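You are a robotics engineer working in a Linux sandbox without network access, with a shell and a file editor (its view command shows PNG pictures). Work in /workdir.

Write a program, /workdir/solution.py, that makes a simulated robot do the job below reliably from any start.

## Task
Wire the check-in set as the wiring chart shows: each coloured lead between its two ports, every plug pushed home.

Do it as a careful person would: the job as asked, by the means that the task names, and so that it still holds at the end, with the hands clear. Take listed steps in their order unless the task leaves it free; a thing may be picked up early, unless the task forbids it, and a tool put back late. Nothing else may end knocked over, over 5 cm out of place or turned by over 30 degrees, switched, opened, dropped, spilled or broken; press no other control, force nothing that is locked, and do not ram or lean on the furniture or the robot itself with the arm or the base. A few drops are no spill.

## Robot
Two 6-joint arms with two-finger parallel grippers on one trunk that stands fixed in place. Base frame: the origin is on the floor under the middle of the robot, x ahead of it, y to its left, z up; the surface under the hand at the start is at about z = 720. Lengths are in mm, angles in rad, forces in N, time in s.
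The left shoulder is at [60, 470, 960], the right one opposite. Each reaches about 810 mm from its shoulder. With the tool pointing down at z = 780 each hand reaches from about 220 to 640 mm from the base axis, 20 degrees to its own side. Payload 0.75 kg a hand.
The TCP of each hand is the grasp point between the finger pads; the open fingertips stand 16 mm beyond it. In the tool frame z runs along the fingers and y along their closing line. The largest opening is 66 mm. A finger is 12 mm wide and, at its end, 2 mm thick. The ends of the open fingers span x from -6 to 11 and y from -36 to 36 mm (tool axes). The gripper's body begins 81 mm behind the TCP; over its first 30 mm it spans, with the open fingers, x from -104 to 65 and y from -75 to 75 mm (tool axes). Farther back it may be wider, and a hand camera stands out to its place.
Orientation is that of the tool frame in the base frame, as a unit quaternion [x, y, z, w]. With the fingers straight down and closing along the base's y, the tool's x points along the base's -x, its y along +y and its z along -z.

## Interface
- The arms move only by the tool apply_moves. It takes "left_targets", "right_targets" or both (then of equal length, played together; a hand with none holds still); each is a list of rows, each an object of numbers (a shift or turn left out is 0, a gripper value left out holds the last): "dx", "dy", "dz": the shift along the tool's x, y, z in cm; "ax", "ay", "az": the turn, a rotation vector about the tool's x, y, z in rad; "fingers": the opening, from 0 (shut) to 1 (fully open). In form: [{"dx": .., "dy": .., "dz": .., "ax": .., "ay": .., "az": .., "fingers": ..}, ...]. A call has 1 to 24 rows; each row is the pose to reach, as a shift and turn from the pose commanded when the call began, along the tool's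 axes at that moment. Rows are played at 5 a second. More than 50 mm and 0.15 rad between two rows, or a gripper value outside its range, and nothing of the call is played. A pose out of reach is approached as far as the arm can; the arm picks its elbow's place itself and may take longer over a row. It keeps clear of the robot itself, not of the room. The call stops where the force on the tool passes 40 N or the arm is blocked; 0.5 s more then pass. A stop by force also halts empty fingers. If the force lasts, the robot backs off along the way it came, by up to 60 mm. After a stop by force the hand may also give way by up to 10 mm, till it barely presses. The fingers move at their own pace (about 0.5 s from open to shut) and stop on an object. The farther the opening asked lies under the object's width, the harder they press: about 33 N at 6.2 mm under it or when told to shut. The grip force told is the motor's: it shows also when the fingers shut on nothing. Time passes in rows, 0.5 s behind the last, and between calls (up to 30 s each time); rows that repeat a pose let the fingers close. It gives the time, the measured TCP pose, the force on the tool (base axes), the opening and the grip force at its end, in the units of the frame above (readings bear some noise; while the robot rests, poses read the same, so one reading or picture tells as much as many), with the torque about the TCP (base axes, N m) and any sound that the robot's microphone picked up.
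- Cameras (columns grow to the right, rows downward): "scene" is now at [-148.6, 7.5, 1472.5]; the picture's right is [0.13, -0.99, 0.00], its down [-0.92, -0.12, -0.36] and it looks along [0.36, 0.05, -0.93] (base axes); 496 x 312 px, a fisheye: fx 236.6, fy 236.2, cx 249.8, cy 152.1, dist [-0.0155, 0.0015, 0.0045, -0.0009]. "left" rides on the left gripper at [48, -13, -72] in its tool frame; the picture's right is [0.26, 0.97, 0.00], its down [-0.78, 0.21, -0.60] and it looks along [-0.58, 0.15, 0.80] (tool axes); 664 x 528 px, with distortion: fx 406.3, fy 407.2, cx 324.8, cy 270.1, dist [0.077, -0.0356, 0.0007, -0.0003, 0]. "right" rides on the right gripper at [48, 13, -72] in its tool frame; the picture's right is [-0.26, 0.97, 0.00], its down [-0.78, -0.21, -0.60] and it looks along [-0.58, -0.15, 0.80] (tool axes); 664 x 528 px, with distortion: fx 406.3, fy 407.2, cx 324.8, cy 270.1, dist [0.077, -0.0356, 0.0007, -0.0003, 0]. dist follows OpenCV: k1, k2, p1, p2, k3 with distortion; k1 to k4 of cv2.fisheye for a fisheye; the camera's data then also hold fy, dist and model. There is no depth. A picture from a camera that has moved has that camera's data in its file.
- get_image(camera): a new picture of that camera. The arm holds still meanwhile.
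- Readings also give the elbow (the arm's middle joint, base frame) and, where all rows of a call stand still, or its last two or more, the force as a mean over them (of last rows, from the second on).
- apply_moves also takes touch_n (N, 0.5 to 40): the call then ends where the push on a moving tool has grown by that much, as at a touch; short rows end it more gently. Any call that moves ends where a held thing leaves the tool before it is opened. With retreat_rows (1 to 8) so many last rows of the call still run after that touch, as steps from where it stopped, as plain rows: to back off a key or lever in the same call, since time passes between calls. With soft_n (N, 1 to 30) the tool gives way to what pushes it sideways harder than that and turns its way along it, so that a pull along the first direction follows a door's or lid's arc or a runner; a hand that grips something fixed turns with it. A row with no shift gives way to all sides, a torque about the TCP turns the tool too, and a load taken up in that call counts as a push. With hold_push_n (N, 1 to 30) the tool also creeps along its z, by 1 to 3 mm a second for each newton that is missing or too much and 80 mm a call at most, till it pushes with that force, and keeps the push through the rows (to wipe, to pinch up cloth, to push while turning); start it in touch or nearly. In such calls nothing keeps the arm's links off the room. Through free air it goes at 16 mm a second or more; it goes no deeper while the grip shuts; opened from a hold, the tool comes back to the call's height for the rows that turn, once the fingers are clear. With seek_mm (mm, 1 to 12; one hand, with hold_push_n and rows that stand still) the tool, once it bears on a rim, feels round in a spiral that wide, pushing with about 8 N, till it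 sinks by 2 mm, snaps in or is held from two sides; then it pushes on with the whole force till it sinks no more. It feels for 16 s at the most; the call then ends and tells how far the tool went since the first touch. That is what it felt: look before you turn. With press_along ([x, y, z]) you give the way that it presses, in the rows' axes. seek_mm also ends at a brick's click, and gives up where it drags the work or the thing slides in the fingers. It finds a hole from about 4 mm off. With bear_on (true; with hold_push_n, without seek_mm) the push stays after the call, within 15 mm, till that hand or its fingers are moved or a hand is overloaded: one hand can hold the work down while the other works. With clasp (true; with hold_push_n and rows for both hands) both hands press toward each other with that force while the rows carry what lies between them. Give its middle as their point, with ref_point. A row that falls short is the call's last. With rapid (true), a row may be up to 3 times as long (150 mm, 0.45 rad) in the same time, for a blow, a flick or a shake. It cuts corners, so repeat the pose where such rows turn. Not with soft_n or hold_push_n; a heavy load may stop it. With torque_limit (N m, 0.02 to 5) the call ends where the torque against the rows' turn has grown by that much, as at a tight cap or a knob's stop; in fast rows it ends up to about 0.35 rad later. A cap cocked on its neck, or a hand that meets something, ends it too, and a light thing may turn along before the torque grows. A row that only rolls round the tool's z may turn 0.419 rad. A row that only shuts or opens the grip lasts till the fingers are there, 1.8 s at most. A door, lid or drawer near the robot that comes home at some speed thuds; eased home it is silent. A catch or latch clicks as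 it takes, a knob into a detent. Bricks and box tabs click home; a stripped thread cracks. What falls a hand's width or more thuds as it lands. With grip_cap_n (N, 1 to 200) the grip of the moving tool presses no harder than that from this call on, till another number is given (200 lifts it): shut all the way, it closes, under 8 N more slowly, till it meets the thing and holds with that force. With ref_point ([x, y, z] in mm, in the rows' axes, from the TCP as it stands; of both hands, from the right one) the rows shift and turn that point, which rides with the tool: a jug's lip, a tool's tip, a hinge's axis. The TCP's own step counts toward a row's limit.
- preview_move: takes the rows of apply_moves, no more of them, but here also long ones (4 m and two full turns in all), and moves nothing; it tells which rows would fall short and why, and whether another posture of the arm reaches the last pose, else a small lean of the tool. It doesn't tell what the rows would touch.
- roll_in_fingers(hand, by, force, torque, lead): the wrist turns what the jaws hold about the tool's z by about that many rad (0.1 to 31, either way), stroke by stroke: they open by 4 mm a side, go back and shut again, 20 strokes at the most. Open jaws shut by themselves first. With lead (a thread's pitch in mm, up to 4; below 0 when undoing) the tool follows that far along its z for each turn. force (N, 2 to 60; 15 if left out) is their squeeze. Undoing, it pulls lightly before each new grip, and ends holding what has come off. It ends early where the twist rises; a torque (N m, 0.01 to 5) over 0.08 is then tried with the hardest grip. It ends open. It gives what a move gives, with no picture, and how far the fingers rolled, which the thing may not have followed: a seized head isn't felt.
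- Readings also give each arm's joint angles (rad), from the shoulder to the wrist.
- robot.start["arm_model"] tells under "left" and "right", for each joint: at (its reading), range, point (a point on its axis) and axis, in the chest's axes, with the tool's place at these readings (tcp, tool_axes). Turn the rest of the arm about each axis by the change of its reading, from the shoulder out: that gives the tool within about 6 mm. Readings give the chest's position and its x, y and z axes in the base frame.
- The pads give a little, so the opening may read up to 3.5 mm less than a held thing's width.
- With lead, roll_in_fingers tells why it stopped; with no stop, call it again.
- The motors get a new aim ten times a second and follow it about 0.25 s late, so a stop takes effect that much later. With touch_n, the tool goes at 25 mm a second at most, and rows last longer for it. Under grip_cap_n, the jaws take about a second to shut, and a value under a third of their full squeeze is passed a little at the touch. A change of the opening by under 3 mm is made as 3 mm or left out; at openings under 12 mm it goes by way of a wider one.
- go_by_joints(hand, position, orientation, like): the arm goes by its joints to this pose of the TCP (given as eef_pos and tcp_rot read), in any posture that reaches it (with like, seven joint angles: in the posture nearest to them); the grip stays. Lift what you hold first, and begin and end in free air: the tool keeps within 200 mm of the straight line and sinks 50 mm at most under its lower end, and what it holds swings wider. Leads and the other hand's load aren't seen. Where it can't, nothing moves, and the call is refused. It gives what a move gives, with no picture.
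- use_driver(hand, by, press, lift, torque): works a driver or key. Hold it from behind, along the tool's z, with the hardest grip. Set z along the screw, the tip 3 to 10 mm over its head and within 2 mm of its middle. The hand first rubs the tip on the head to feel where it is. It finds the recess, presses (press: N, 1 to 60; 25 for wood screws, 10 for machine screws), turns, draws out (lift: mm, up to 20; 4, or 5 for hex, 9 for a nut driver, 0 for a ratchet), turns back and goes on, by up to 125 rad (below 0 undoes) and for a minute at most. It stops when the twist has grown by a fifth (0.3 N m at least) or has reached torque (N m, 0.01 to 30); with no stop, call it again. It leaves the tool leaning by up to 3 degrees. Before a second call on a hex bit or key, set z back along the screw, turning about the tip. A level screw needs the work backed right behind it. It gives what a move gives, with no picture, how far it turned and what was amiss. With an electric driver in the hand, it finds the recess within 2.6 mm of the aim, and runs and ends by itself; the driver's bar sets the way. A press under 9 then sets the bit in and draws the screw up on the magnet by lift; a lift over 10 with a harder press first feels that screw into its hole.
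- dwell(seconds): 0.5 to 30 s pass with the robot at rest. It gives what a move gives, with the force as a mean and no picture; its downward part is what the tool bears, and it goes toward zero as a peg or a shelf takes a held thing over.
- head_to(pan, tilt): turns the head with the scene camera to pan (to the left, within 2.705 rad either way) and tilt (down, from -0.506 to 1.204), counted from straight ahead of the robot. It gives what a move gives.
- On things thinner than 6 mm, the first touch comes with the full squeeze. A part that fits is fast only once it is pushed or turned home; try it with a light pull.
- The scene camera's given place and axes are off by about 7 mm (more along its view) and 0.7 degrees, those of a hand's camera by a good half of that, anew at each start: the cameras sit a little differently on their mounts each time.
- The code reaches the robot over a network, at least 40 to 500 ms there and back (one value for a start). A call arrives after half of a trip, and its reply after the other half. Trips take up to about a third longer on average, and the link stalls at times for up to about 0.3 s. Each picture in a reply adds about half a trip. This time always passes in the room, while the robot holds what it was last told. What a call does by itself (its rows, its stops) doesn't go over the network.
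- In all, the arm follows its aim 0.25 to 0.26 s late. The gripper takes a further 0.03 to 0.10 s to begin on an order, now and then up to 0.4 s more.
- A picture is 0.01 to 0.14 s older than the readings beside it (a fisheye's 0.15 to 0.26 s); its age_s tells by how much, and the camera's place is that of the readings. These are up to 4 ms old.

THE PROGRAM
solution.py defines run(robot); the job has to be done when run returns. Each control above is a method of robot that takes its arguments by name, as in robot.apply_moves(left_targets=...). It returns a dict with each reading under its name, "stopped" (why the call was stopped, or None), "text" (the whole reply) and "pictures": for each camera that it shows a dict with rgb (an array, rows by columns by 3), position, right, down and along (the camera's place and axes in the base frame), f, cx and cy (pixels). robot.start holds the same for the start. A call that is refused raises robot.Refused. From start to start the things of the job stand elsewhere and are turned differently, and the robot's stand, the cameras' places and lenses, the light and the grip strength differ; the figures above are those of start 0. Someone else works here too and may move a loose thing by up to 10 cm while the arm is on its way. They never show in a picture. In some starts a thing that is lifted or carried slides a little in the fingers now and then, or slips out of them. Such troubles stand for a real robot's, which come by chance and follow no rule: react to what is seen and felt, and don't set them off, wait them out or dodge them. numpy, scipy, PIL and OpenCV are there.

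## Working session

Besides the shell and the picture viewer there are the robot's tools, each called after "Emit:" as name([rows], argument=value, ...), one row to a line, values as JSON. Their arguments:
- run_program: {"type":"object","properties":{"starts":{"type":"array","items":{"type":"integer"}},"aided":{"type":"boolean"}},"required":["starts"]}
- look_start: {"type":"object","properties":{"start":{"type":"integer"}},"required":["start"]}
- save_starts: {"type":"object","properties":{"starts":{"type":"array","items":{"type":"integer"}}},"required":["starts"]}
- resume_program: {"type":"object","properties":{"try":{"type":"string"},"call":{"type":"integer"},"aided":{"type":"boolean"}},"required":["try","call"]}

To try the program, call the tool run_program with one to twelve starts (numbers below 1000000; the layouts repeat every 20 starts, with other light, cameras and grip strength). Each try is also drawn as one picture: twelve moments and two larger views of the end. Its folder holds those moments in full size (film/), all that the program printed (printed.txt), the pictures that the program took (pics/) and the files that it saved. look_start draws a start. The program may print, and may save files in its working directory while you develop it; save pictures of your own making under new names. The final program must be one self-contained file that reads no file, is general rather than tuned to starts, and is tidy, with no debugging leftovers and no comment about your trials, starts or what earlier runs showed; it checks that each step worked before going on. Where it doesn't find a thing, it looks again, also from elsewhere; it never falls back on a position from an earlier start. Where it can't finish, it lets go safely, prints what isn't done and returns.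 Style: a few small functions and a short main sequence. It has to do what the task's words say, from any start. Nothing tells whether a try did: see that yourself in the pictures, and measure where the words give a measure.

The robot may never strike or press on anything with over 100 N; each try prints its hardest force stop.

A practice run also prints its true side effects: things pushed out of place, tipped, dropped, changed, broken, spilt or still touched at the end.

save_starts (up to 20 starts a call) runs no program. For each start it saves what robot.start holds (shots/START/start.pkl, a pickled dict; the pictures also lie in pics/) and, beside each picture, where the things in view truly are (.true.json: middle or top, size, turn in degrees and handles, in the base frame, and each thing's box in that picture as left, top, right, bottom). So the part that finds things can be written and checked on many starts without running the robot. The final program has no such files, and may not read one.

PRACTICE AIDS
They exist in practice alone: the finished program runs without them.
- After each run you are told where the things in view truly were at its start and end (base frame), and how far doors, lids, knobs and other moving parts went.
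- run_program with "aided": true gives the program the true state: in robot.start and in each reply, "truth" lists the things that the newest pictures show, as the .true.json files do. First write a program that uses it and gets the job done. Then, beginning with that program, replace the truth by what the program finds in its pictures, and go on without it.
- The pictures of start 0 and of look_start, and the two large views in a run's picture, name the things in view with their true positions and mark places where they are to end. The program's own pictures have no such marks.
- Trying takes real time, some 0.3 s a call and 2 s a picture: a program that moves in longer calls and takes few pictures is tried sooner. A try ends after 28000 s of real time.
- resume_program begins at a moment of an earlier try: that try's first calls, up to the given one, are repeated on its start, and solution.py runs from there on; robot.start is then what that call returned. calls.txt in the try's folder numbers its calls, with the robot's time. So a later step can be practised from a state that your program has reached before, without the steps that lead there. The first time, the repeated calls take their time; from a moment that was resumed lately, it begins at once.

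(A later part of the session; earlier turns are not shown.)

View /workdir/tmp/a.png

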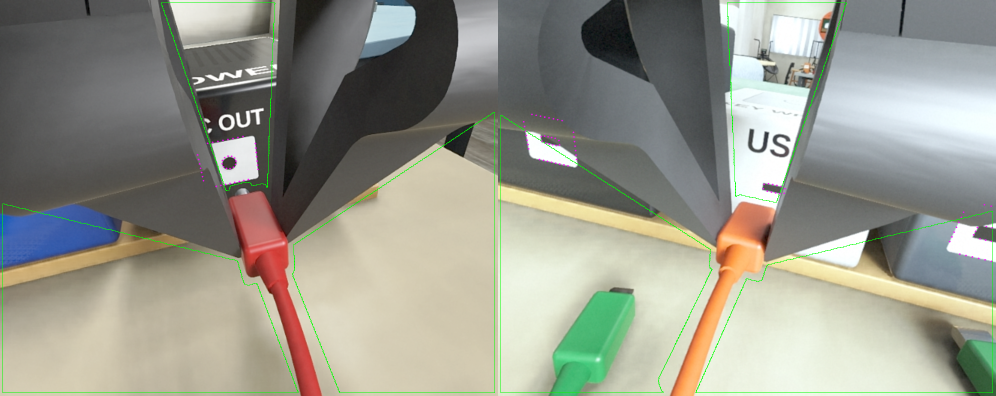

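Emit:
run_program(starts=[0,1,2,3], aided=true)

```text
start 0: the program ran to its end; ended at 606 s after 568 calls; force stops 16, the hardest at 54 N; side effects: none; picture: runs/011_start0/film.png
truly, at the start (base frame, mm): green lead middle [372.0, 82.0, 723.0]; green plug middle [468.0, 168.0, 725.0], turned -78.0 degrees; green plug middle [494.0, 39.0, 725.0], turned -79.0 degrees; orange lead middle [368.0, 39.0, 724.0]; orange plug middle [481.0, 92.0, 725.0], turned -94.0 degrees; orange plug middle [474.0, -39.0, 725.0], turned -97.0 degrees; blue lead middle [345.0, -146.0, 723.0]; blue plug middle [454.0, -73.0, 727.0], turned -85.0 degrees; blue plug middle [462.0, -205.0, 727.0], turned -88.0 degrees; red lead middle [339.0, -161.0, 724.0]; red plug middle [479.0, -156.0, 726.0], turned -113.0 degrees; red plug middle [398.0, -264.0, 726.0], turned -111.0 degrees; short rail middle [375.0, 397.0, 728.0], turned 0.0 degrees
truly, at the end (base frame, mm): green lead middle [411.0, 139.0, 739.0]; green plug middle [513.0, 237.0, 760.0], turned -88.0 degrees; green plug middle [515.0, 42.0, 761.0], turned -92.0 degrees; orange lead middle [407.0, 62.0, 741.0]; orange plug middle [514.0, 128.0, 760.0], turned -90.0 degrees; orange plug middle [515.0, -4.0, 762.0], turned -89.0 degrees; blue lead middle [409.0, -168.0, 740.0]; red lead middle [413.0, -247.0, 744.0]; red plug middle [514.0, -354.0, 762.0], turned -90.0 degrees; short rail middle [375.0, 397.0, 728.0], turned 0.0 degrees; short rail middle [375.0, 443.0, 728.0], turned 0.0 degrees; long rail middle [430.0, 489.0, 728.0], turned 0.0 degrees; long rail middle [430.0, 535.0, 728.0], turned 0.0 degrees; side wall middle [475.0, 588.0, 754.0], turned 0.0 degrees; side wall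 middle [475.0, 632.0, 754.0], turned 0.0 degrees; wall stand middle [475.0, 610.0, 728.0], turned -90.0 degrees
[42] l30 gA [-23, 92, 12] r16 ok@40ssss/-0.8 x-0.5 USB 1
[115] l30 oC [-35, 141, -5] r16 ok@19/2.4 x-1.3 KEY WRITER
[178] r30 rDC [-37, -111, -22] r16 ok@14/-0.3 x0.4 DC IN
[241] l30 gC [-48, 222, 11] r16 NO@40sss/-1.8 x-4.0 PRINTER
[309] r30 oA [-42, 9, -9] r16 ok@19/-1.6 x-0.2 USB 2
[387] r30 bLAN [-56, -154, 2] r16 ok@14/0.3 x0.2 DOOR LOCKS
[449] r30 bLAN [-64, -22, 7] r16 ok@40ssss/0.1 x0.2 LAN 2
[511] r20 rDC [-119, -220, -22] r16 NO@40sssss/-2.1 x-0.9 POWER
All leads are plugged in.
calls 568 t 605.8 cpu 54

start 1: the program ran to its end; ended at 735 s after 681 calls; force stops 10, the hardest at 51 N; side effects: none; picture: runs/011_start1/film.png
truly, at the start (base frame, mm): green lead middle [255.0, 12.0, 721.0]; green plug middle [336.0, 113.0, 725.0], turned -65.0 degrees; green plug middle [378.0, -5.0, 727.0], turned -67.0 degrees; orange lead middle [342.0, 10.0, 724.0]; orange plug middle [455.0, 70.0, 725.0], turned -92.0 degrees; orange plug middle [449.0, -62.0, 725.0], turned -94.0 degrees; blue lead middle [346.0, -88.0, 723.0]; blue plug middle [461.0, -24.0, 727.0], turned -91.0 degrees; blue plug middle [458.0, -156.0, 727.0], turned -91.0 degrees; red lead middle [275.0, -288.0, 722.0]; red plug middle [392.0, -233.0, 726.0], turned -96.0 degrees; red plug middle [379.0, -364.0, 726.0], turned -96.0 degrees; short rail middle [375.0, 347.0, 728.0], turned 0.0 degrees; short rail middle [375.0, 393.0, 728.0], turned 0.0 degrees
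truly, at the end (base frame, mm): green lead middle [408.0, 86.0, 737.0]; green plug middle [511.0, 186.0, 758.0], turned -85.0 degrees; orange lead middle [433.0, -27.0, 741.0]; blue lead middle [419.0, -189.0, 739.0]; blue plug middle [519.0, -146.0, 761.0], turned -90.0 degrees; blue plug middle [518.0, -289.0, 761.0], turned -92.0 degrees; red lead middle [413.0, -300.0, 739.0]; red plug middle [512.0, -192.0, 760.0], turned -101.0 degrees; red plug middle [516.0, -404.0, 761.0], turned -90.0 degrees; short rail middle [375.0, 393.0, 728.0], turned 0.0 degrees; short rail middle [375.0, 347.0, 728.0], turned 0.0 degrees; long rail middle [430.0, 439.0, 728.0], turned 0.0 degrees; long rail middle [430.0, 485.0, 728.0], turned 0.0 degrees; side wall middle [475.0, 538.0, 754.0], turned 0.0 degrees; side wall middle [475.0, 582.0, 754.0], turned 0.0 degrees; wall stand middle [475.0, 560.0, 728.0], turned -90.0 degrees
[41] l30 oC [-60, 170, -1] r16 NO@14/-5.4 ok@14/-0.0 x-0.5 KEY WRITER
[151] r30 oA [-66, 37, 2] r16 ok@19/-0.9 x0.1 USB 2
[231] r25 bLAN [-61, -56, -1] r16 ok@32ssss/8.5 x-0.0 DOOR LOCKS
[313] r30 bLAN [-58, 79, 40] r16 nopick
[355] l30 gC [-182, 219, 23] r16 NO@19ss/7.4 x-5.3 PRINTER
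[418] r30 rDC [-124, -134, -6] r6 NO@25ss/-1.3 x-4.1 DC IN
[486] r20 rDC [-136, -272, -36] r16 ok@10/-0.3 x-0.2 POWER
[542] r30 bLAN [-48, 93, 55] r8 ok@14/0.1 x0.1 LAN 2
[624] r25 gA [-110, 38, -54] r10 NO@32sss/-0.7 x-5.8 USB 1
All leads are plugged in.
calls 681 t 735.4 cpu 70

start 2: the program ran to its end; ended at 1042 s after 800 calls; force stops 12, the hardest at 60 N; side effects: none; picture: runs/011_start2/film.png
truly, at the start (base frame, mm): green lead middle [267.0, 183.0, 723.0]; green plug middle [394.0, 206.0, 725.0], turned -111.0 degrees; green plug middle [348.0, 82.0, 725.0], turned -110.0 degrees; orange lead middle [320.0, 77.0, 724.0]; orange plug middle [448.0, 85.0, 725.0], turned -117.0 degrees; orange plug middle [388.0, -32.0, 725.0], turned -117.0 degrees; blue lead middle [249.0, 3.0, 724.0]; blue plug middle [378.0, 27.0, 727.0], turned -110.0 degrees; blue plug middle [333.0, -97.0, 727.0], turned -110.0 degrees; red lead middle [319.0, -323.0, 723.0]; red plug middle [445.0, -292.0, 726.0], turned -107.0 degrees; red plug middle [406.0, -418.0, 726.0], turned -107.0 degrees; short rail middle [325.0, 397.0, 728.0], turned 0.0 degrees; short rail middle [325.0, 443.0, 728.0], turned 0.0 degrees
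truly, at the end (base frame, mm): green lead middle [363.0, 141.0, 740.0]; orange lead middle [358.0, 60.0, 741.0]; orange plug middle [466.0, 128.0, 761.0], turned -90.0 degrees; blue lead middle [357.0, -167.0, 740.0]; blue plug middle [468.0, -240.0, 762.0], turned -90.0 degrees; red lead middle [365.0, -248.0, 741.0]; red plug middle [466.0, -142.0, 761.0], turned -90.0 degrees; red plug middle [466.0, -354.0, 762.0], turned -90.0 degrees; short rail middle [325.0, 397.0, 728.0], turned 0.0 degrees; short rail middle [325.0, 443.0, 728.0], turned 0.0 degrees; long rail middle [380.0, 489.0, 728.0], turned 0.0 degrees; long rail middle [380.0, 535.0, 728.0], turned 0.0 degrees; side wall middle [425.0, 588.0, 754.0], turned 0.0 degrees; side wall middle [425.0, 632.0, 754.0], turned 0.0 degrees; wall stand middle [425.0, 610.0, 728.0], turned -90.0 degrees; red goal wall middle [313.0, 755.0, 750.0], turned -90.0 degrees
[27] r30 rDC [-21, -247, -17] r16 ok@14/-0.6 x-0.2 DC IN
[104] l25 oC [-19, 129, -27] r16 NO@40s/-76.2 NO@14/-74.3 NO@14/-79.2 NO@14/-76.5 put
[292] l35 gC [-73, 251, -20] r16 ok@14/0.1 x-0.1 PRINTER
[370] r20 rDC [-61, -374, -44] r16 ok@19ss/-1.3 x-0.1 POWER
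[448] l30 oA [-99, 25, -5] r16 ok@19/-1.6 x-0.2 USB 2
[529] r30 bLAN [-92, 74, -19] r16 NO@40sss/-2.2 x-2.1 LAN 2
[611] r30 bLAN [-136, -51, 0] r16 ok@40ssss/-0.5 x-0.3 DOOR LOCKS
[691] l20 gA [-144, 101, -38] r16 ok@19s/0.2 x-0.4 USB 1
[748] l30 oC [-151, 205, 49] r4 ok@19/0.1 x0.3 KEY WRITER
All leads are plugged in.
calls 800 t 1042.1 cpu 79

start 3: the program ran to its end; ended at 679 s after 565 calls; force stops 9, the hardest at 61 N; side effects: none; picture: runs/011_start3/film.png
truly, at the start (base frame, mm): green lead middle [378.0, 176.0, 723.0]; green plug middle [494.0, 232.0, 725.0], turned -95.0 degrees; green plug middle [482.0, 100.0, 725.0], turned -95.0 degrees; orange lead middle [343.0, -150.0, 723.0]; orange plug middle [415.0, -51.0, 725.0], turned -70.0 degrees; orange plug middle [476.0, -167.0, 725.0], turned -72.0 degrees; blue lead middle [314.0, -181.0, 724.0]; blue plug middle [448.0, -105.0, 727.0], turned -81.0 degrees; red lead middle [347.0, -343.0, 723.0]; red plug middle [471.0, -304.0, 726.0], turned -103.0 degrees; red plug middle [441.0, -433.0, 726.0], turned -103.0 degrees; short rail middle [375.0, 347.0, 728.0], turned 0.0 degrees; wiring chart middle [767.0, -201.0, 853.0], turned -92.0 degrees; short rail middle [375.0, 393.0, 728.0], turned 0.0 degrees
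truly, at the end (base frame, mm): green lead middle [404.0, 77.0, 731.0]; green plug middle [516.0, -8.0, 761.0], turned -90.0 degrees; orange lead middle [407.0, 5.0, 741.0]; orange plug middle [515.0, 77.0, 762.0], turned -89.0 degrees; orange plug middle [514.0, -56.0, 760.0], turned -85.0 degrees; blue lead middle [409.0, -219.0, 740.0]; blue plug middle [519.0, -146.0, 762.0], turned -90.0 degrees; blue plug middle [519.0, -290.0, 761.0], turned -91.0 degrees; red lead middle [414.0, -298.0, 742.0]; red plug middle [516.0, -404.0, 761.0], turned -90.0 degrees; short rail middle [375.0, 393.0, 728.0], turned 0.0 degrees; short rail middle [375.0, 347.0, 728.0], turned 0.0 degrees; long rail middle [430.0, 439.0, 728.0], turned 0.0 degrees; long rail middle [430.0, 485.0, 728.0], turned 0.0 degrees; side wall middle [475.0, 538.0, 754.0], turned 0.0 degrees; side wall middle [475.0, 582.0, 754.0], turned 0.0 degrees
[41] l25 gC [-22, 332, -5] r16 NO@40ss/7.7 x0.0 PRINTER
[112] r25 oA [-41, -63, 18] r16 ok@25ss/-1.7 x-1.4 USB 2
[194] r30 rDC [-45, -207, -13] r16 ok@10/0.5 x0.2 DC IN
[254] l35 gA [-35, 201, 7] r16 ok@19s/0.5 x-0.4 USB 1
[334] r20 rDC [-75, -338, -37] r16 ok@19ss/17.5 x-0.3 POWER
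[400] r30 bLAN [-118, -177, -11] r16 ok@14/0.1 x0.3 DOOR LOCKS
[458] l30 oC [-101, 52, 2] r16 ok@19s/-0.5 x0.2 KEY WRITER
[516] r25 bLAN [-96, 57, 42] r14 ok@14s/-0.3 x0.6 LAN 2
All leads are plugged in.
calls 565 t 679.0 cpu 58
```

```bash
cd /workdir; cat > dev/ins.py <<'E'
import sys,re
# ins.py run from to : compact log
run=sys.argv[1]; a,b=int(sys.argv[2]),int(sys.argv[3])
for l in open(f'runs/{run}/log.txt'):
    m=re.match(r'\[(\d+)\]',l)
    if m and a<=int(m.group(1))<=b:
        l=re.sub(r'\s+',' ',l).replace('[ ','[').replace(' ]',']')
        l=re.sub(r'stopped in row (\d+) \(\w+ hand\): the force on the tool passed its limit at (\d+) N.*',r'STOP row\1 \2N',l)
        print(l[:int(sys.argv[4]) if len(sys.argv)>4 else 170])
E
python3 dev/ins.py 011_start0 56 104; echo; python3 dev/ins.py 011_start0 268 296
```

```text
[56] nose [-43. -1.4 39.7 -0.4 0.1 -0.3] in [19.6 0.3 -14.6 0.1 -0.6 -0.4] (35, 39) 1 m 86 F [9. -13. -5.] w 15.8 
[58] nose [-32.8 -0.6 0.6 0.2 0. -0.2] in [19.7 0.3 -14.7 0.1 -0.7 -0.4] (39, 39) 1 m 47 F [-7. 10. 5.] w 15.8 
[60] nose [-20. 2.3 -0.7 0.3 0.2 0.5] in [19.8 0.4 -14.7 0.2 -0.8 -0.4] (38, 39) 1 m 37 F [-9. 12. 4.] w 15.8 
[65] nose [-14.7 -0.3 -0.6 0.3 0.3 0.3] in [19.8 0.4 -14.7 0.1 -0.7 -0.3] (37, 39) 1 m 44 F [-10. 11. 3.] w 15.8 
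[70] nose [-8.9 -0.7 0. 0.4 0.2 0.3] in [19.9 0.4 -14.8 0.2 -0.8 -0.3] (39, 39) 1 m 42 F [-9. 12. 4.] w 15.8 
[71] creep -6.8 [-7.5 -0.2 -0.3] [0.6 0.5] 
[72] creep -5.4 [-6.1 -0.3 0.2] [0.6 0.6] 
[73] creep -4.0 [-4.7 -0.2 0.2] [0.7 0.6] 
[74] nose [-4.7 -0.4 0.2 0.4 0.6 0.3] in [19.8 0.4 -14.8 0.3 -0.5 -0.3] (36, 39) 1 m 40 F [-10. 12. 4.] w 15.8 
[75] creep -2.6 [-3.5 -0.6 -0.1] [0.9 0.5] 
[76] creep -1.2 [-2.6 -0.5 0.7] [1.1 0.5] 
[77] creep 0.2 [-0.7 -0.4 0.1] [1.3 0.3] 
[78] creep 1.6 [0.5 0.4 -0.5] [1.4 0.3] 
[79] press 3 [1.3 0.6 -0.6] [1. 0.7] [0. 0. -0.1] 
[80] nose [1.5 0.3 -0.5 0.4 0.3 0.] in [19.9 0.4 -14.7 0.3 -0.8 -0.4] (37, 39) 1 m 42 F [-14. 14. 2.] w 15.8 
[81] press 6 [2.9 0.2 -0.5] [0.7 1.4] [-0. -0.1 -0.3] 
[82] nose [2.7 0.1 -0.5 0.5 0.4 0.1] in [19.7 0.3 -14.7 0.4 -0.6 -0.5] (36, 39) 1 m 46 F [-18. 14. 1.] w 15.8 
[83] press 10 [3.7 0.2 -0.7] [0.5 2.] [-0. -0.1 -0.3] 
[84] nose [3.7 0.1 -0.4 0.4 0.3 0.1] in [19.6 0.3 -14.6 0.4 -0.6 -0.4] (33, 39) 1 m 46 F [-22. 16. -2.] w 15.8 
[85] press 14 [5.5 0.7 -0.4] [0.3 2.6] [0. 0.1 -0.3] 
[86] nose [5.3 0.1 -0.4 0.6 0.9 0.1] in [19.5 0.2 -14.7 0.5 -0.3 -0.4] (35, 39) 1 m 42 F [-24. 14. -1.] w 15.8 
[87] REPLY STOP row2 40N
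[87] press 19 [7.7 -0.5 0.6] [0. 3.2] [0.1 0. -0.1] 
[88] nose [7.2 0.1 -0.5 0.5 3.8 0.3] in [19. 0.2 -15.6 0.2 2.7 -0.4] (31, 37) 1 m 48 F [2. -4. 1.] w 15.8 
[89] REPLY STOP row2 40N
[89] press 25 [8.5 0.2 1.1] [-0.2 2.5] [0.3 -0. -0.1] 
[90] nose [7.3 0.1 -0.7 0.3 4.8 0.6] in [18.8 0.3 -16. -0.1 3.8 -0.2] (33, 37) 1 m 50 F [2. -5. 0.] w 15.8 
[91] REPLY STOP row3 40N
[91] press 32 [8.5 0.1 1.1] [-0.4 1.4] [0.3 -0.1 0.] 
[92] nose [7.4 0.2 -0.8 0.4 4.8 0.8] in [18.7 0.4 -16.1 0. 3.8 -0.1] (33, 37) 1 m 51 F [4. -5. 0.] w 15.8 
[93] REPLY heard: snap | STOP row3 49N
[93] press 40 [19. 0.6 7.4] [-0.6 0.3] [-0.2 -1.6 -0.3] 
[94] nose [7.5 -0.1 -0.7 0. 4.1 0.1] in [8.6 0.3 -22. 0.1 4.6 -0.5] (42, 50) 2 m 60 F [4. -11. -1.] w 16.9 
[95] INSERT USB 1 (0, 0) True 
[99] MEASURE USB 1 [-0.5 -0.1 -0.1] [0. 2.4 0.5] (45, 53) 
[99] DONE [42] l30 gA [-23, 92, 12] r16 ok@40ssss/-0.8 x-0.5 USB 1 

[268] creep -6.8 [-8.1 -0.3 -0.] [0.4 -0.4] 
[269] creep -5.4 [-6.2 0.1 0.8] [0.5 -0.4] 
[270] creep -4.0 [-5.1 0.3 0.9] [0.5 -0.7] 
[271] nose [-6.8 -0.1 8. 0.3 -28.2 -0.] in [17.4 -0. -10.9 0. -29.4 -0.9] (35, 44) 2 m 0 F [-8. 5. 3.] w 13.0 
[272] creep -2.6 [-4.4 0.3 -3.] [0.5 -3.4] 
[273] creep -1.2 [-2.6 -0.1 -2.2] [0.4 -2.4] 
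[274] creep 0.2 [-1.6 0.9 -1.8] [0.4 -1.6] 
[275] creep 1.6 [-0.8 0.3 -0.9] [0.1 -1.] 
[276] press 3 [0.4 0.7 -0.8] [-0.2 -0.] [0. 0.2 0.2] 
[277] nose [0.3 0.8 -0.4 0.6 -29.7 0.3] in [17.3 0.1 -10.6 0.2 -30.9 -0.7] (33, 43) 1 m 0 F [-9. 5. -0.] w 13.0 
[278] press 6 [0.9 0.7 -0.6] [-0.9 0.7] [-0.1 0.2 0.5] 
[279] nose [0.9 0.7 -0.4 0.7 -29.9 0.6] in [17.4 0.1 -10.8 0.3 -31.2 -0.8] (36, 43) 1 m 0 F [-18. 7. -2.] w 13.0 
[280] press 10 [1.8 0.2 -0.1] [-1.5 1.3] [0.2 0.4 0.5] 
[281] nose [1.8 0.4 0. 1. -29.9 0.7] in [17.5 0.2 -11. 0.4 -31.3 -0.5] (37, 43) 1 m 0 F [-23. 8. -1.] w 13.0 
[282] press 14 [3.7 0.3 1.2] [-1.7 1.4] [0.4 0.1 0.8] 
[283] nose [2.6 0.5 -0.1 1.1 -28.5 0.8] in [16.3 0.2 -12.2 0.3 -29.6 -0.7] (35, 44) 1 m 0 F [-29. 10. 0.] w 13.0 
[284] press 19 [13. -0. 6.9] [-2. 0.2] [-0.1 -0.8 0.9] 
[285] nose [4.2 -0. -0.5 0.4 -5.9 1.2] in [7.8 0.3 -16. 0.3 -6. -0.5] (36, 47) 2 m 0 F [-33. 11. 3.] w 13.0 
[286] REPLY STOP row2 40N
[286] press 25 [12.7 -0.7 6.7] [-1.9 -6.8] [0.3 -0.6 0.6] 
[287] nose [3.9 -0.7 -0.6 0.7 -6. 0.8] in [7.8 0.1 -15.9 0.3 -6.4 -0.7] (34, 47) 1 m 0 F [1. -2. 3.] w 13.0 
[288] REPLY STOP row2 52N
[288] press 32 [13. -0.5 6.9] [-1.2 -13.5] [0.7 -1. 0.7] 
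[289] nose [4.2 -0.5 -0.4 1. -6.2 1.] in [7.8 0.2 -15.9 0.2 -6.2 -0.5] (34, 47) 1 m 0 F [-1. 1. 4.] w 13.0 
[290] REPLY STOP row2 54N
[290] press 40 [13.1 -0.6 6.9] [-0.6 -20.4] [1.1 -0.9 0.5] 
[291] nose [4.2 -0.4 -0.4 1.3 -5.5 0.9] in [7.7 0.2 -15.9 0.1 -5.6 -0.4] (35, 47) 1 m 0 F [-1. -2. 5.] w 13.0 
[292] INSERT PRINTER (0, 0) False 
[296] MEASURE PRINTER [-4. -0.3 -0.1] [0.2 -1. 1.5] (34, 52) 
[296] DONE [241] l30 gC [-48, 222, 11] r16 NO@40sss/-1.8 x-4.0 PRINTER 
```

```bash
cd /workdir && ls && ls src dev && wc -l src/* && cat src/a_head.py src/b_geom.py src/c_view.py
```

```text
dev
pics
runs
shots
solution.py
src
start0
tmp
dev:
ba0.py
ba1.py
ba2.py
base0.py
build.py
col.py
col2.py
common.py
crop.py
det0.py
e1.py
e2.py
e3.py
e4.py
fing.py
fing2.py
fing3.py
fk.py
geo.py
hys.py
ins.py
kin0.py
kp.py
kp2.py
lib.py
log.py
mont.py
mont2.py
mont3.py
rect.py
show.py
t1.py
t10.py
t11.py
t12.py
t2.py
t3.py
t4.py
t5.py
t6.py
t7.py
t8.py
t9.py
tr.py
v.py
vcalls.py
vlog.py
vm.py

src:
a_head.py
b_geom.py
c_view.py
d_models.py
e_arm.py
f_plug.py
g_hand.py
h_hold.py
i_job.py
   46 src/a_head.py
   48 src/b_geom.py
  113 src/c_view.py
   67 src/d_models.py
  133 src/e_arm.py
  164 src/f_plug.py
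  151 src/g_hand.py
  188 src/h_hold.py
  146 src/i_job.py
 1056 total
"""Wire the check-in set: plug each coloured lead into the two ports that the chart gives it.

All poses are 4x4 matrices in the frame of the set: x runs into the boxes from their port
faces, y to the left from the computer's middle port, z up from the table. Lengths are in mm.
"""
import copy
from collections import Counter, namedtuple
from itertools import product

import cv2
import numpy as np
from scipy.ndimage import map_coordinates
from scipy.optimize import linear_sum_assignment
from scipy.spatial.transform import Rotation

Kind = namedtuple("Kind", "width height length nose_width nose_height nose_length")
USB_C = Kind(14.0, 11.0, 26.0, 8.4, 2.6, 6.0)
USB_A = Kind(16.9, 11.0, 27.8, 12.0, 4.5, 8.0)
LAN = Kind(15.9, 15.0, 25.8, 11.7, 8.0, 12.0)
DC = Kind(12.9, 12.0, 27.8, 5.5, 5.5, 8.0)
Port = namedtuple("Port", "y kind")
PORTS = {
    "PRINTER": Port(289.0, USB_C),
    "KEY WRITER": Port(178.0, USB_C),
    "USB 1": Port(92.0, USB_A),
    "USB 2": Port(46.0, USB_A),
    "LAN 1": Port(0.0, LAN),
    "LAN 2": Port(-46.0, LAN),
    "DC IN": Port(-92.0, DC),
    "DOOR LOCKS": Port(-190.0, LAN),
    "POWER": Port(-304.0, DC),
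}
CHART = {
    "green": ("USB 1", "PRINTER"),
    "orange": ("USB 2", "KEY WRITER"),
    "blue": ("LAN 2", "DOOR LOCKS"),
    "red": ("DC IN", "POWER"),
}
LEADS = {port: colour for colour, ports in CHART.items() for port in ports}
PORT_Z = 41.0
BEZEL = (26.3, 22.3)
HOLE_PLAY = 1.0
TABLE_Z = 720.0

STICKING = np.array([5.5, 15, 9, 3, 3.5, 5]) / 1000  # rad that each joint's aim runs ahead before it follows
STIFFNESS = np.array([80, 80, 80, 50, 60, 30]) * 1000.0  # N mm per rad, of each joint

# ---------------------------------------------------------------- geometry

def pose(shift=(0, 0, 0), turn=(0, 0, 0)):
    matrix = np.eye(4)
    matrix[:3, :3] = cv2.Rodrigues(np.array(turn, float))[0]
    matrix[:3, 3] = shift
    return matrix


def inverse(matrix):
    return np.linalg.inv(matrix)


def vector(matrix):
    """Shift and rotation vector of a pose."""
    return np.r_[matrix[:3, 3], Rotation.from_matrix(matrix[:3, :3]).as_rotvec()]


def nudged(matrix, step):
    """A pose moved by a shift and a rotation vector along its own axes."""
    return matrix @ pose(step[:3], step[3:6])


def apply(matrix, points):
    return np.asarray(points, float) @ matrix[:3, :3].T + matrix[:3, 3]


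def unit(vectors):
    return vectors / (np.linalg.norm(vectors, axis=-1, keepdims=True) + 1e-12)


def jacobian(function, x):
    base = function(x)
    return base, np.array([(function(x + 1e-4 * e) - base) / 1e-4 for e in np.eye(len(x))]).T


def stroke(a, b, count, margin=0.12):
    """Edge samples along a line, each a point and a second one just ahead of it."""
    a, b = np.array(a, float), np.array(b, float)
    points = a + np.linspace(margin, 1 - margin, count)[:, None] * (b - a)
    return np.stack([points, points + 0.2 * unit(b - a)], axis=1)



def hand_pose(position, yaw=0.0, pitch=0.0):
    """The tool with its fingers down, leaning forward by pitch and turned by yaw."""
    return pose(position, (0, 0, yaw)) @ pose(turn=(0, np.pi - pitch, 0))

# ---------------------------------------------------------------- pictures

class View:
    """One picture of a hand camera. Points are in the camera's frame."""

    def __init__(self, picture):
        self.rgb = picture["rgb"].astype(np.float32)
        self.lens = np.array([[picture["f"], 0, picture["cx"]], [0, picture["fy"], picture["cy"]], [0, 0, 1]])
        self.dist = np.array(picture["dist"], float)
        self.clear = np.zeros(self.rgb.shape[:2], np.uint8)
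        self.clear[4:-4, 4:-4] = 1

    def project(self, points):
        k1, k2, p1, p2 = self.dist[:4]
        depth = np.maximum(points[..., 2], 1.0)
        x, y = points[..., 0] / depth, points[..., 1] / depth
        r2 = np.minimum(x * x + y * y, 1.6)
        gain = 1 + k1 * r2 + k2 * r2 * r2
        u = x * gain + 2 * p1 * x * y + p2 * (r2 + 2 * x * x)
        v = y * gain + 2 * p2 * x * y + p1 * (r2 + 2 * y * y)
        return np.stack([u, v], axis=-1) * np.diag(self.lens)[:2] + self.lens[:2, 2]

    def rays(self, pixels):
        flat = cv2.undistortPoints(np.array(pixels, float).reshape(-1, 1, 2), self.lens, self.dist)[:, 0]
        return np.c_[flat, np.ones(len(flat))]

    def cover(self, bodies, margin):
        """A mask of what these convex bodies cover, each given by its corners."""
        mask = np.zeros_like(self.clear)
        for corners in bodies:
            if corners[:, 2].min() > 5:
                hull = cv2.convexHull(np.clip(self.project(corners), -5000, 5000).round().astype(np.int32))
                cv2.fillConvexPoly(mask, hull, 1)
                cv2.polylines(mask, [hull], True, 1, 2 * margin + 1)
        return mask

    def without(self, bodies):
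        """The same view, with what lies behind these bodies marked as hidden."""
        view = copy.copy(self)
        view.clear = self.clear * (1 - self.cover(bodies, 4))
        return view

    def normals(self, edges):
        """Where edge samples lie in the picture, and the direction to their right."""
        pixels = self.project(edges)
        along = unit(pixels[:, 1] - pixels[:, 0])
        return pixels[:, 0], np.c_[-along[:, 1], along[:, 0]]


def sample(image, pixels, order=1):
    return map_coordinates(image, [pixels[..., 1], pixels[..., 0]], order=order)


def rises(field, pixels, normals, reach):
    """The steepest rise of the field along each normal: how far off it is, and how steep."""
    steps = np.arange(-reach - 1, reach + 1.01, 0.5)
    values = sample(field, pixels[:, None] + steps[:, None] * normals[:, None])
    slope = values[:, 3:] - values[:, :-3]
    middle = (steps[3:] + steps[:-3]) / 2
    peak = (slope * (1 - 0.3 * (middle / reach) ** 2))[:, 1:-1].argmax(axis=1) + 1
    before, top, after = (slope[np.arange(len(peak)), peak + k] for k in (-1, 0, 1))
    offset = np.clip(0.25 * (before - after) / np.minimum(before - 2 * top + after, -1e-6), -0.5, 0.5)
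    return middle[peak] + offset, np.where((top >= before) & (top >= after), top / 1.5, 0)


Fit = namedtuple("Fit", "step spread seen matched")


def fit_edges(view, field, place, edges, prior, reaches, floor, start):
    """Find the step for which the edges, put in the camera's frame by place(step), lie on rises
    of the field. edges(matrix) gives their samples; the field is higher to their right."""
    size = len(prior)
    weight = np.diag(np.r_[np.zeros(size), 8.0])
    weight[:size, :size] = inverse(prior)
    x = np.r_[start, 0.0]
    for reach in reaches:
        samples = edges(place(x[:size]))
        pixels, normals = view.normals(apply(place(x[:size]), samples))
        offsets, steep = rises(field, pixels, normals, reach)
        found = pixels + offsets[:, None] * normals
        seen = sample(view.clear, pixels, 0) > 0
        usable = seen & (sample(view.clear, found, 0) > 0) & (steep > floor)

        def misses(y):
            gaps = view.project(apply(place(y[:size]), samples[:, 0])) - found
            return (gaps * normals).sum(axis=1) - y[size]  # the last unknown: bright areas bloom

        for scale in (reach / 2, reach / 4, reach / 6):
            miss, slopes = jacobian(misses, x)
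            trust = usable / (1 + (miss / max(scale, 0.4)) ** 2) / max(scale, 0.6) ** 2
            information = (slopes.T * trust) @ slopes + weight
            x = x - np.linalg.solve(information, slopes.T @ (trust * miss) + weight @ x)
    return Fit(x[:size], inverse(information)[:size, :size], seen, usable & (abs(misses(x)) < 1.2))


def best_shift(view, field, edges, reach, cap):
    """The shift in pixels that lays the most edge samples on rises of the field."""
    pixels, normals = view.normals(edges)
    smooth = cv2.GaussianBlur(field, (0, 0), 1.2)
    slope_v, slope_u = (g * view.clear for g in np.gradient(smooth))
    grid = np.stack(np.meshgrid(*[np.arange(-reach, reach + 1, 1.5)] * 2), axis=-1).reshape(-1, 2)
    at = pixels + grid[:, None]
    rise = sample(slope_u, at, 0) * normals[:, 0] + sample(slope_v, at, 0) * normals[:, 1]
    score = np.clip(rise / cap, -0.5, 1).sum(axis=1) * (1 - 0.15 * (grid ** 2).sum(axis=1) / reach ** 2)
    return grid[score.argmax()]


def step_for_shift(view, place, points, shift, prior):
    """The likeliest step that moves these points by so many pixels."""
    slopes = jacobian(lambda x: view.project(apply(place(x), points)).mean(axis=0), np.zeros(len(prior)))[1]
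    return prior @ slopes.T @ np.linalg.solve(slopes @ prior @ slopes.T + 0.1 * np.eye(2), shift)
```

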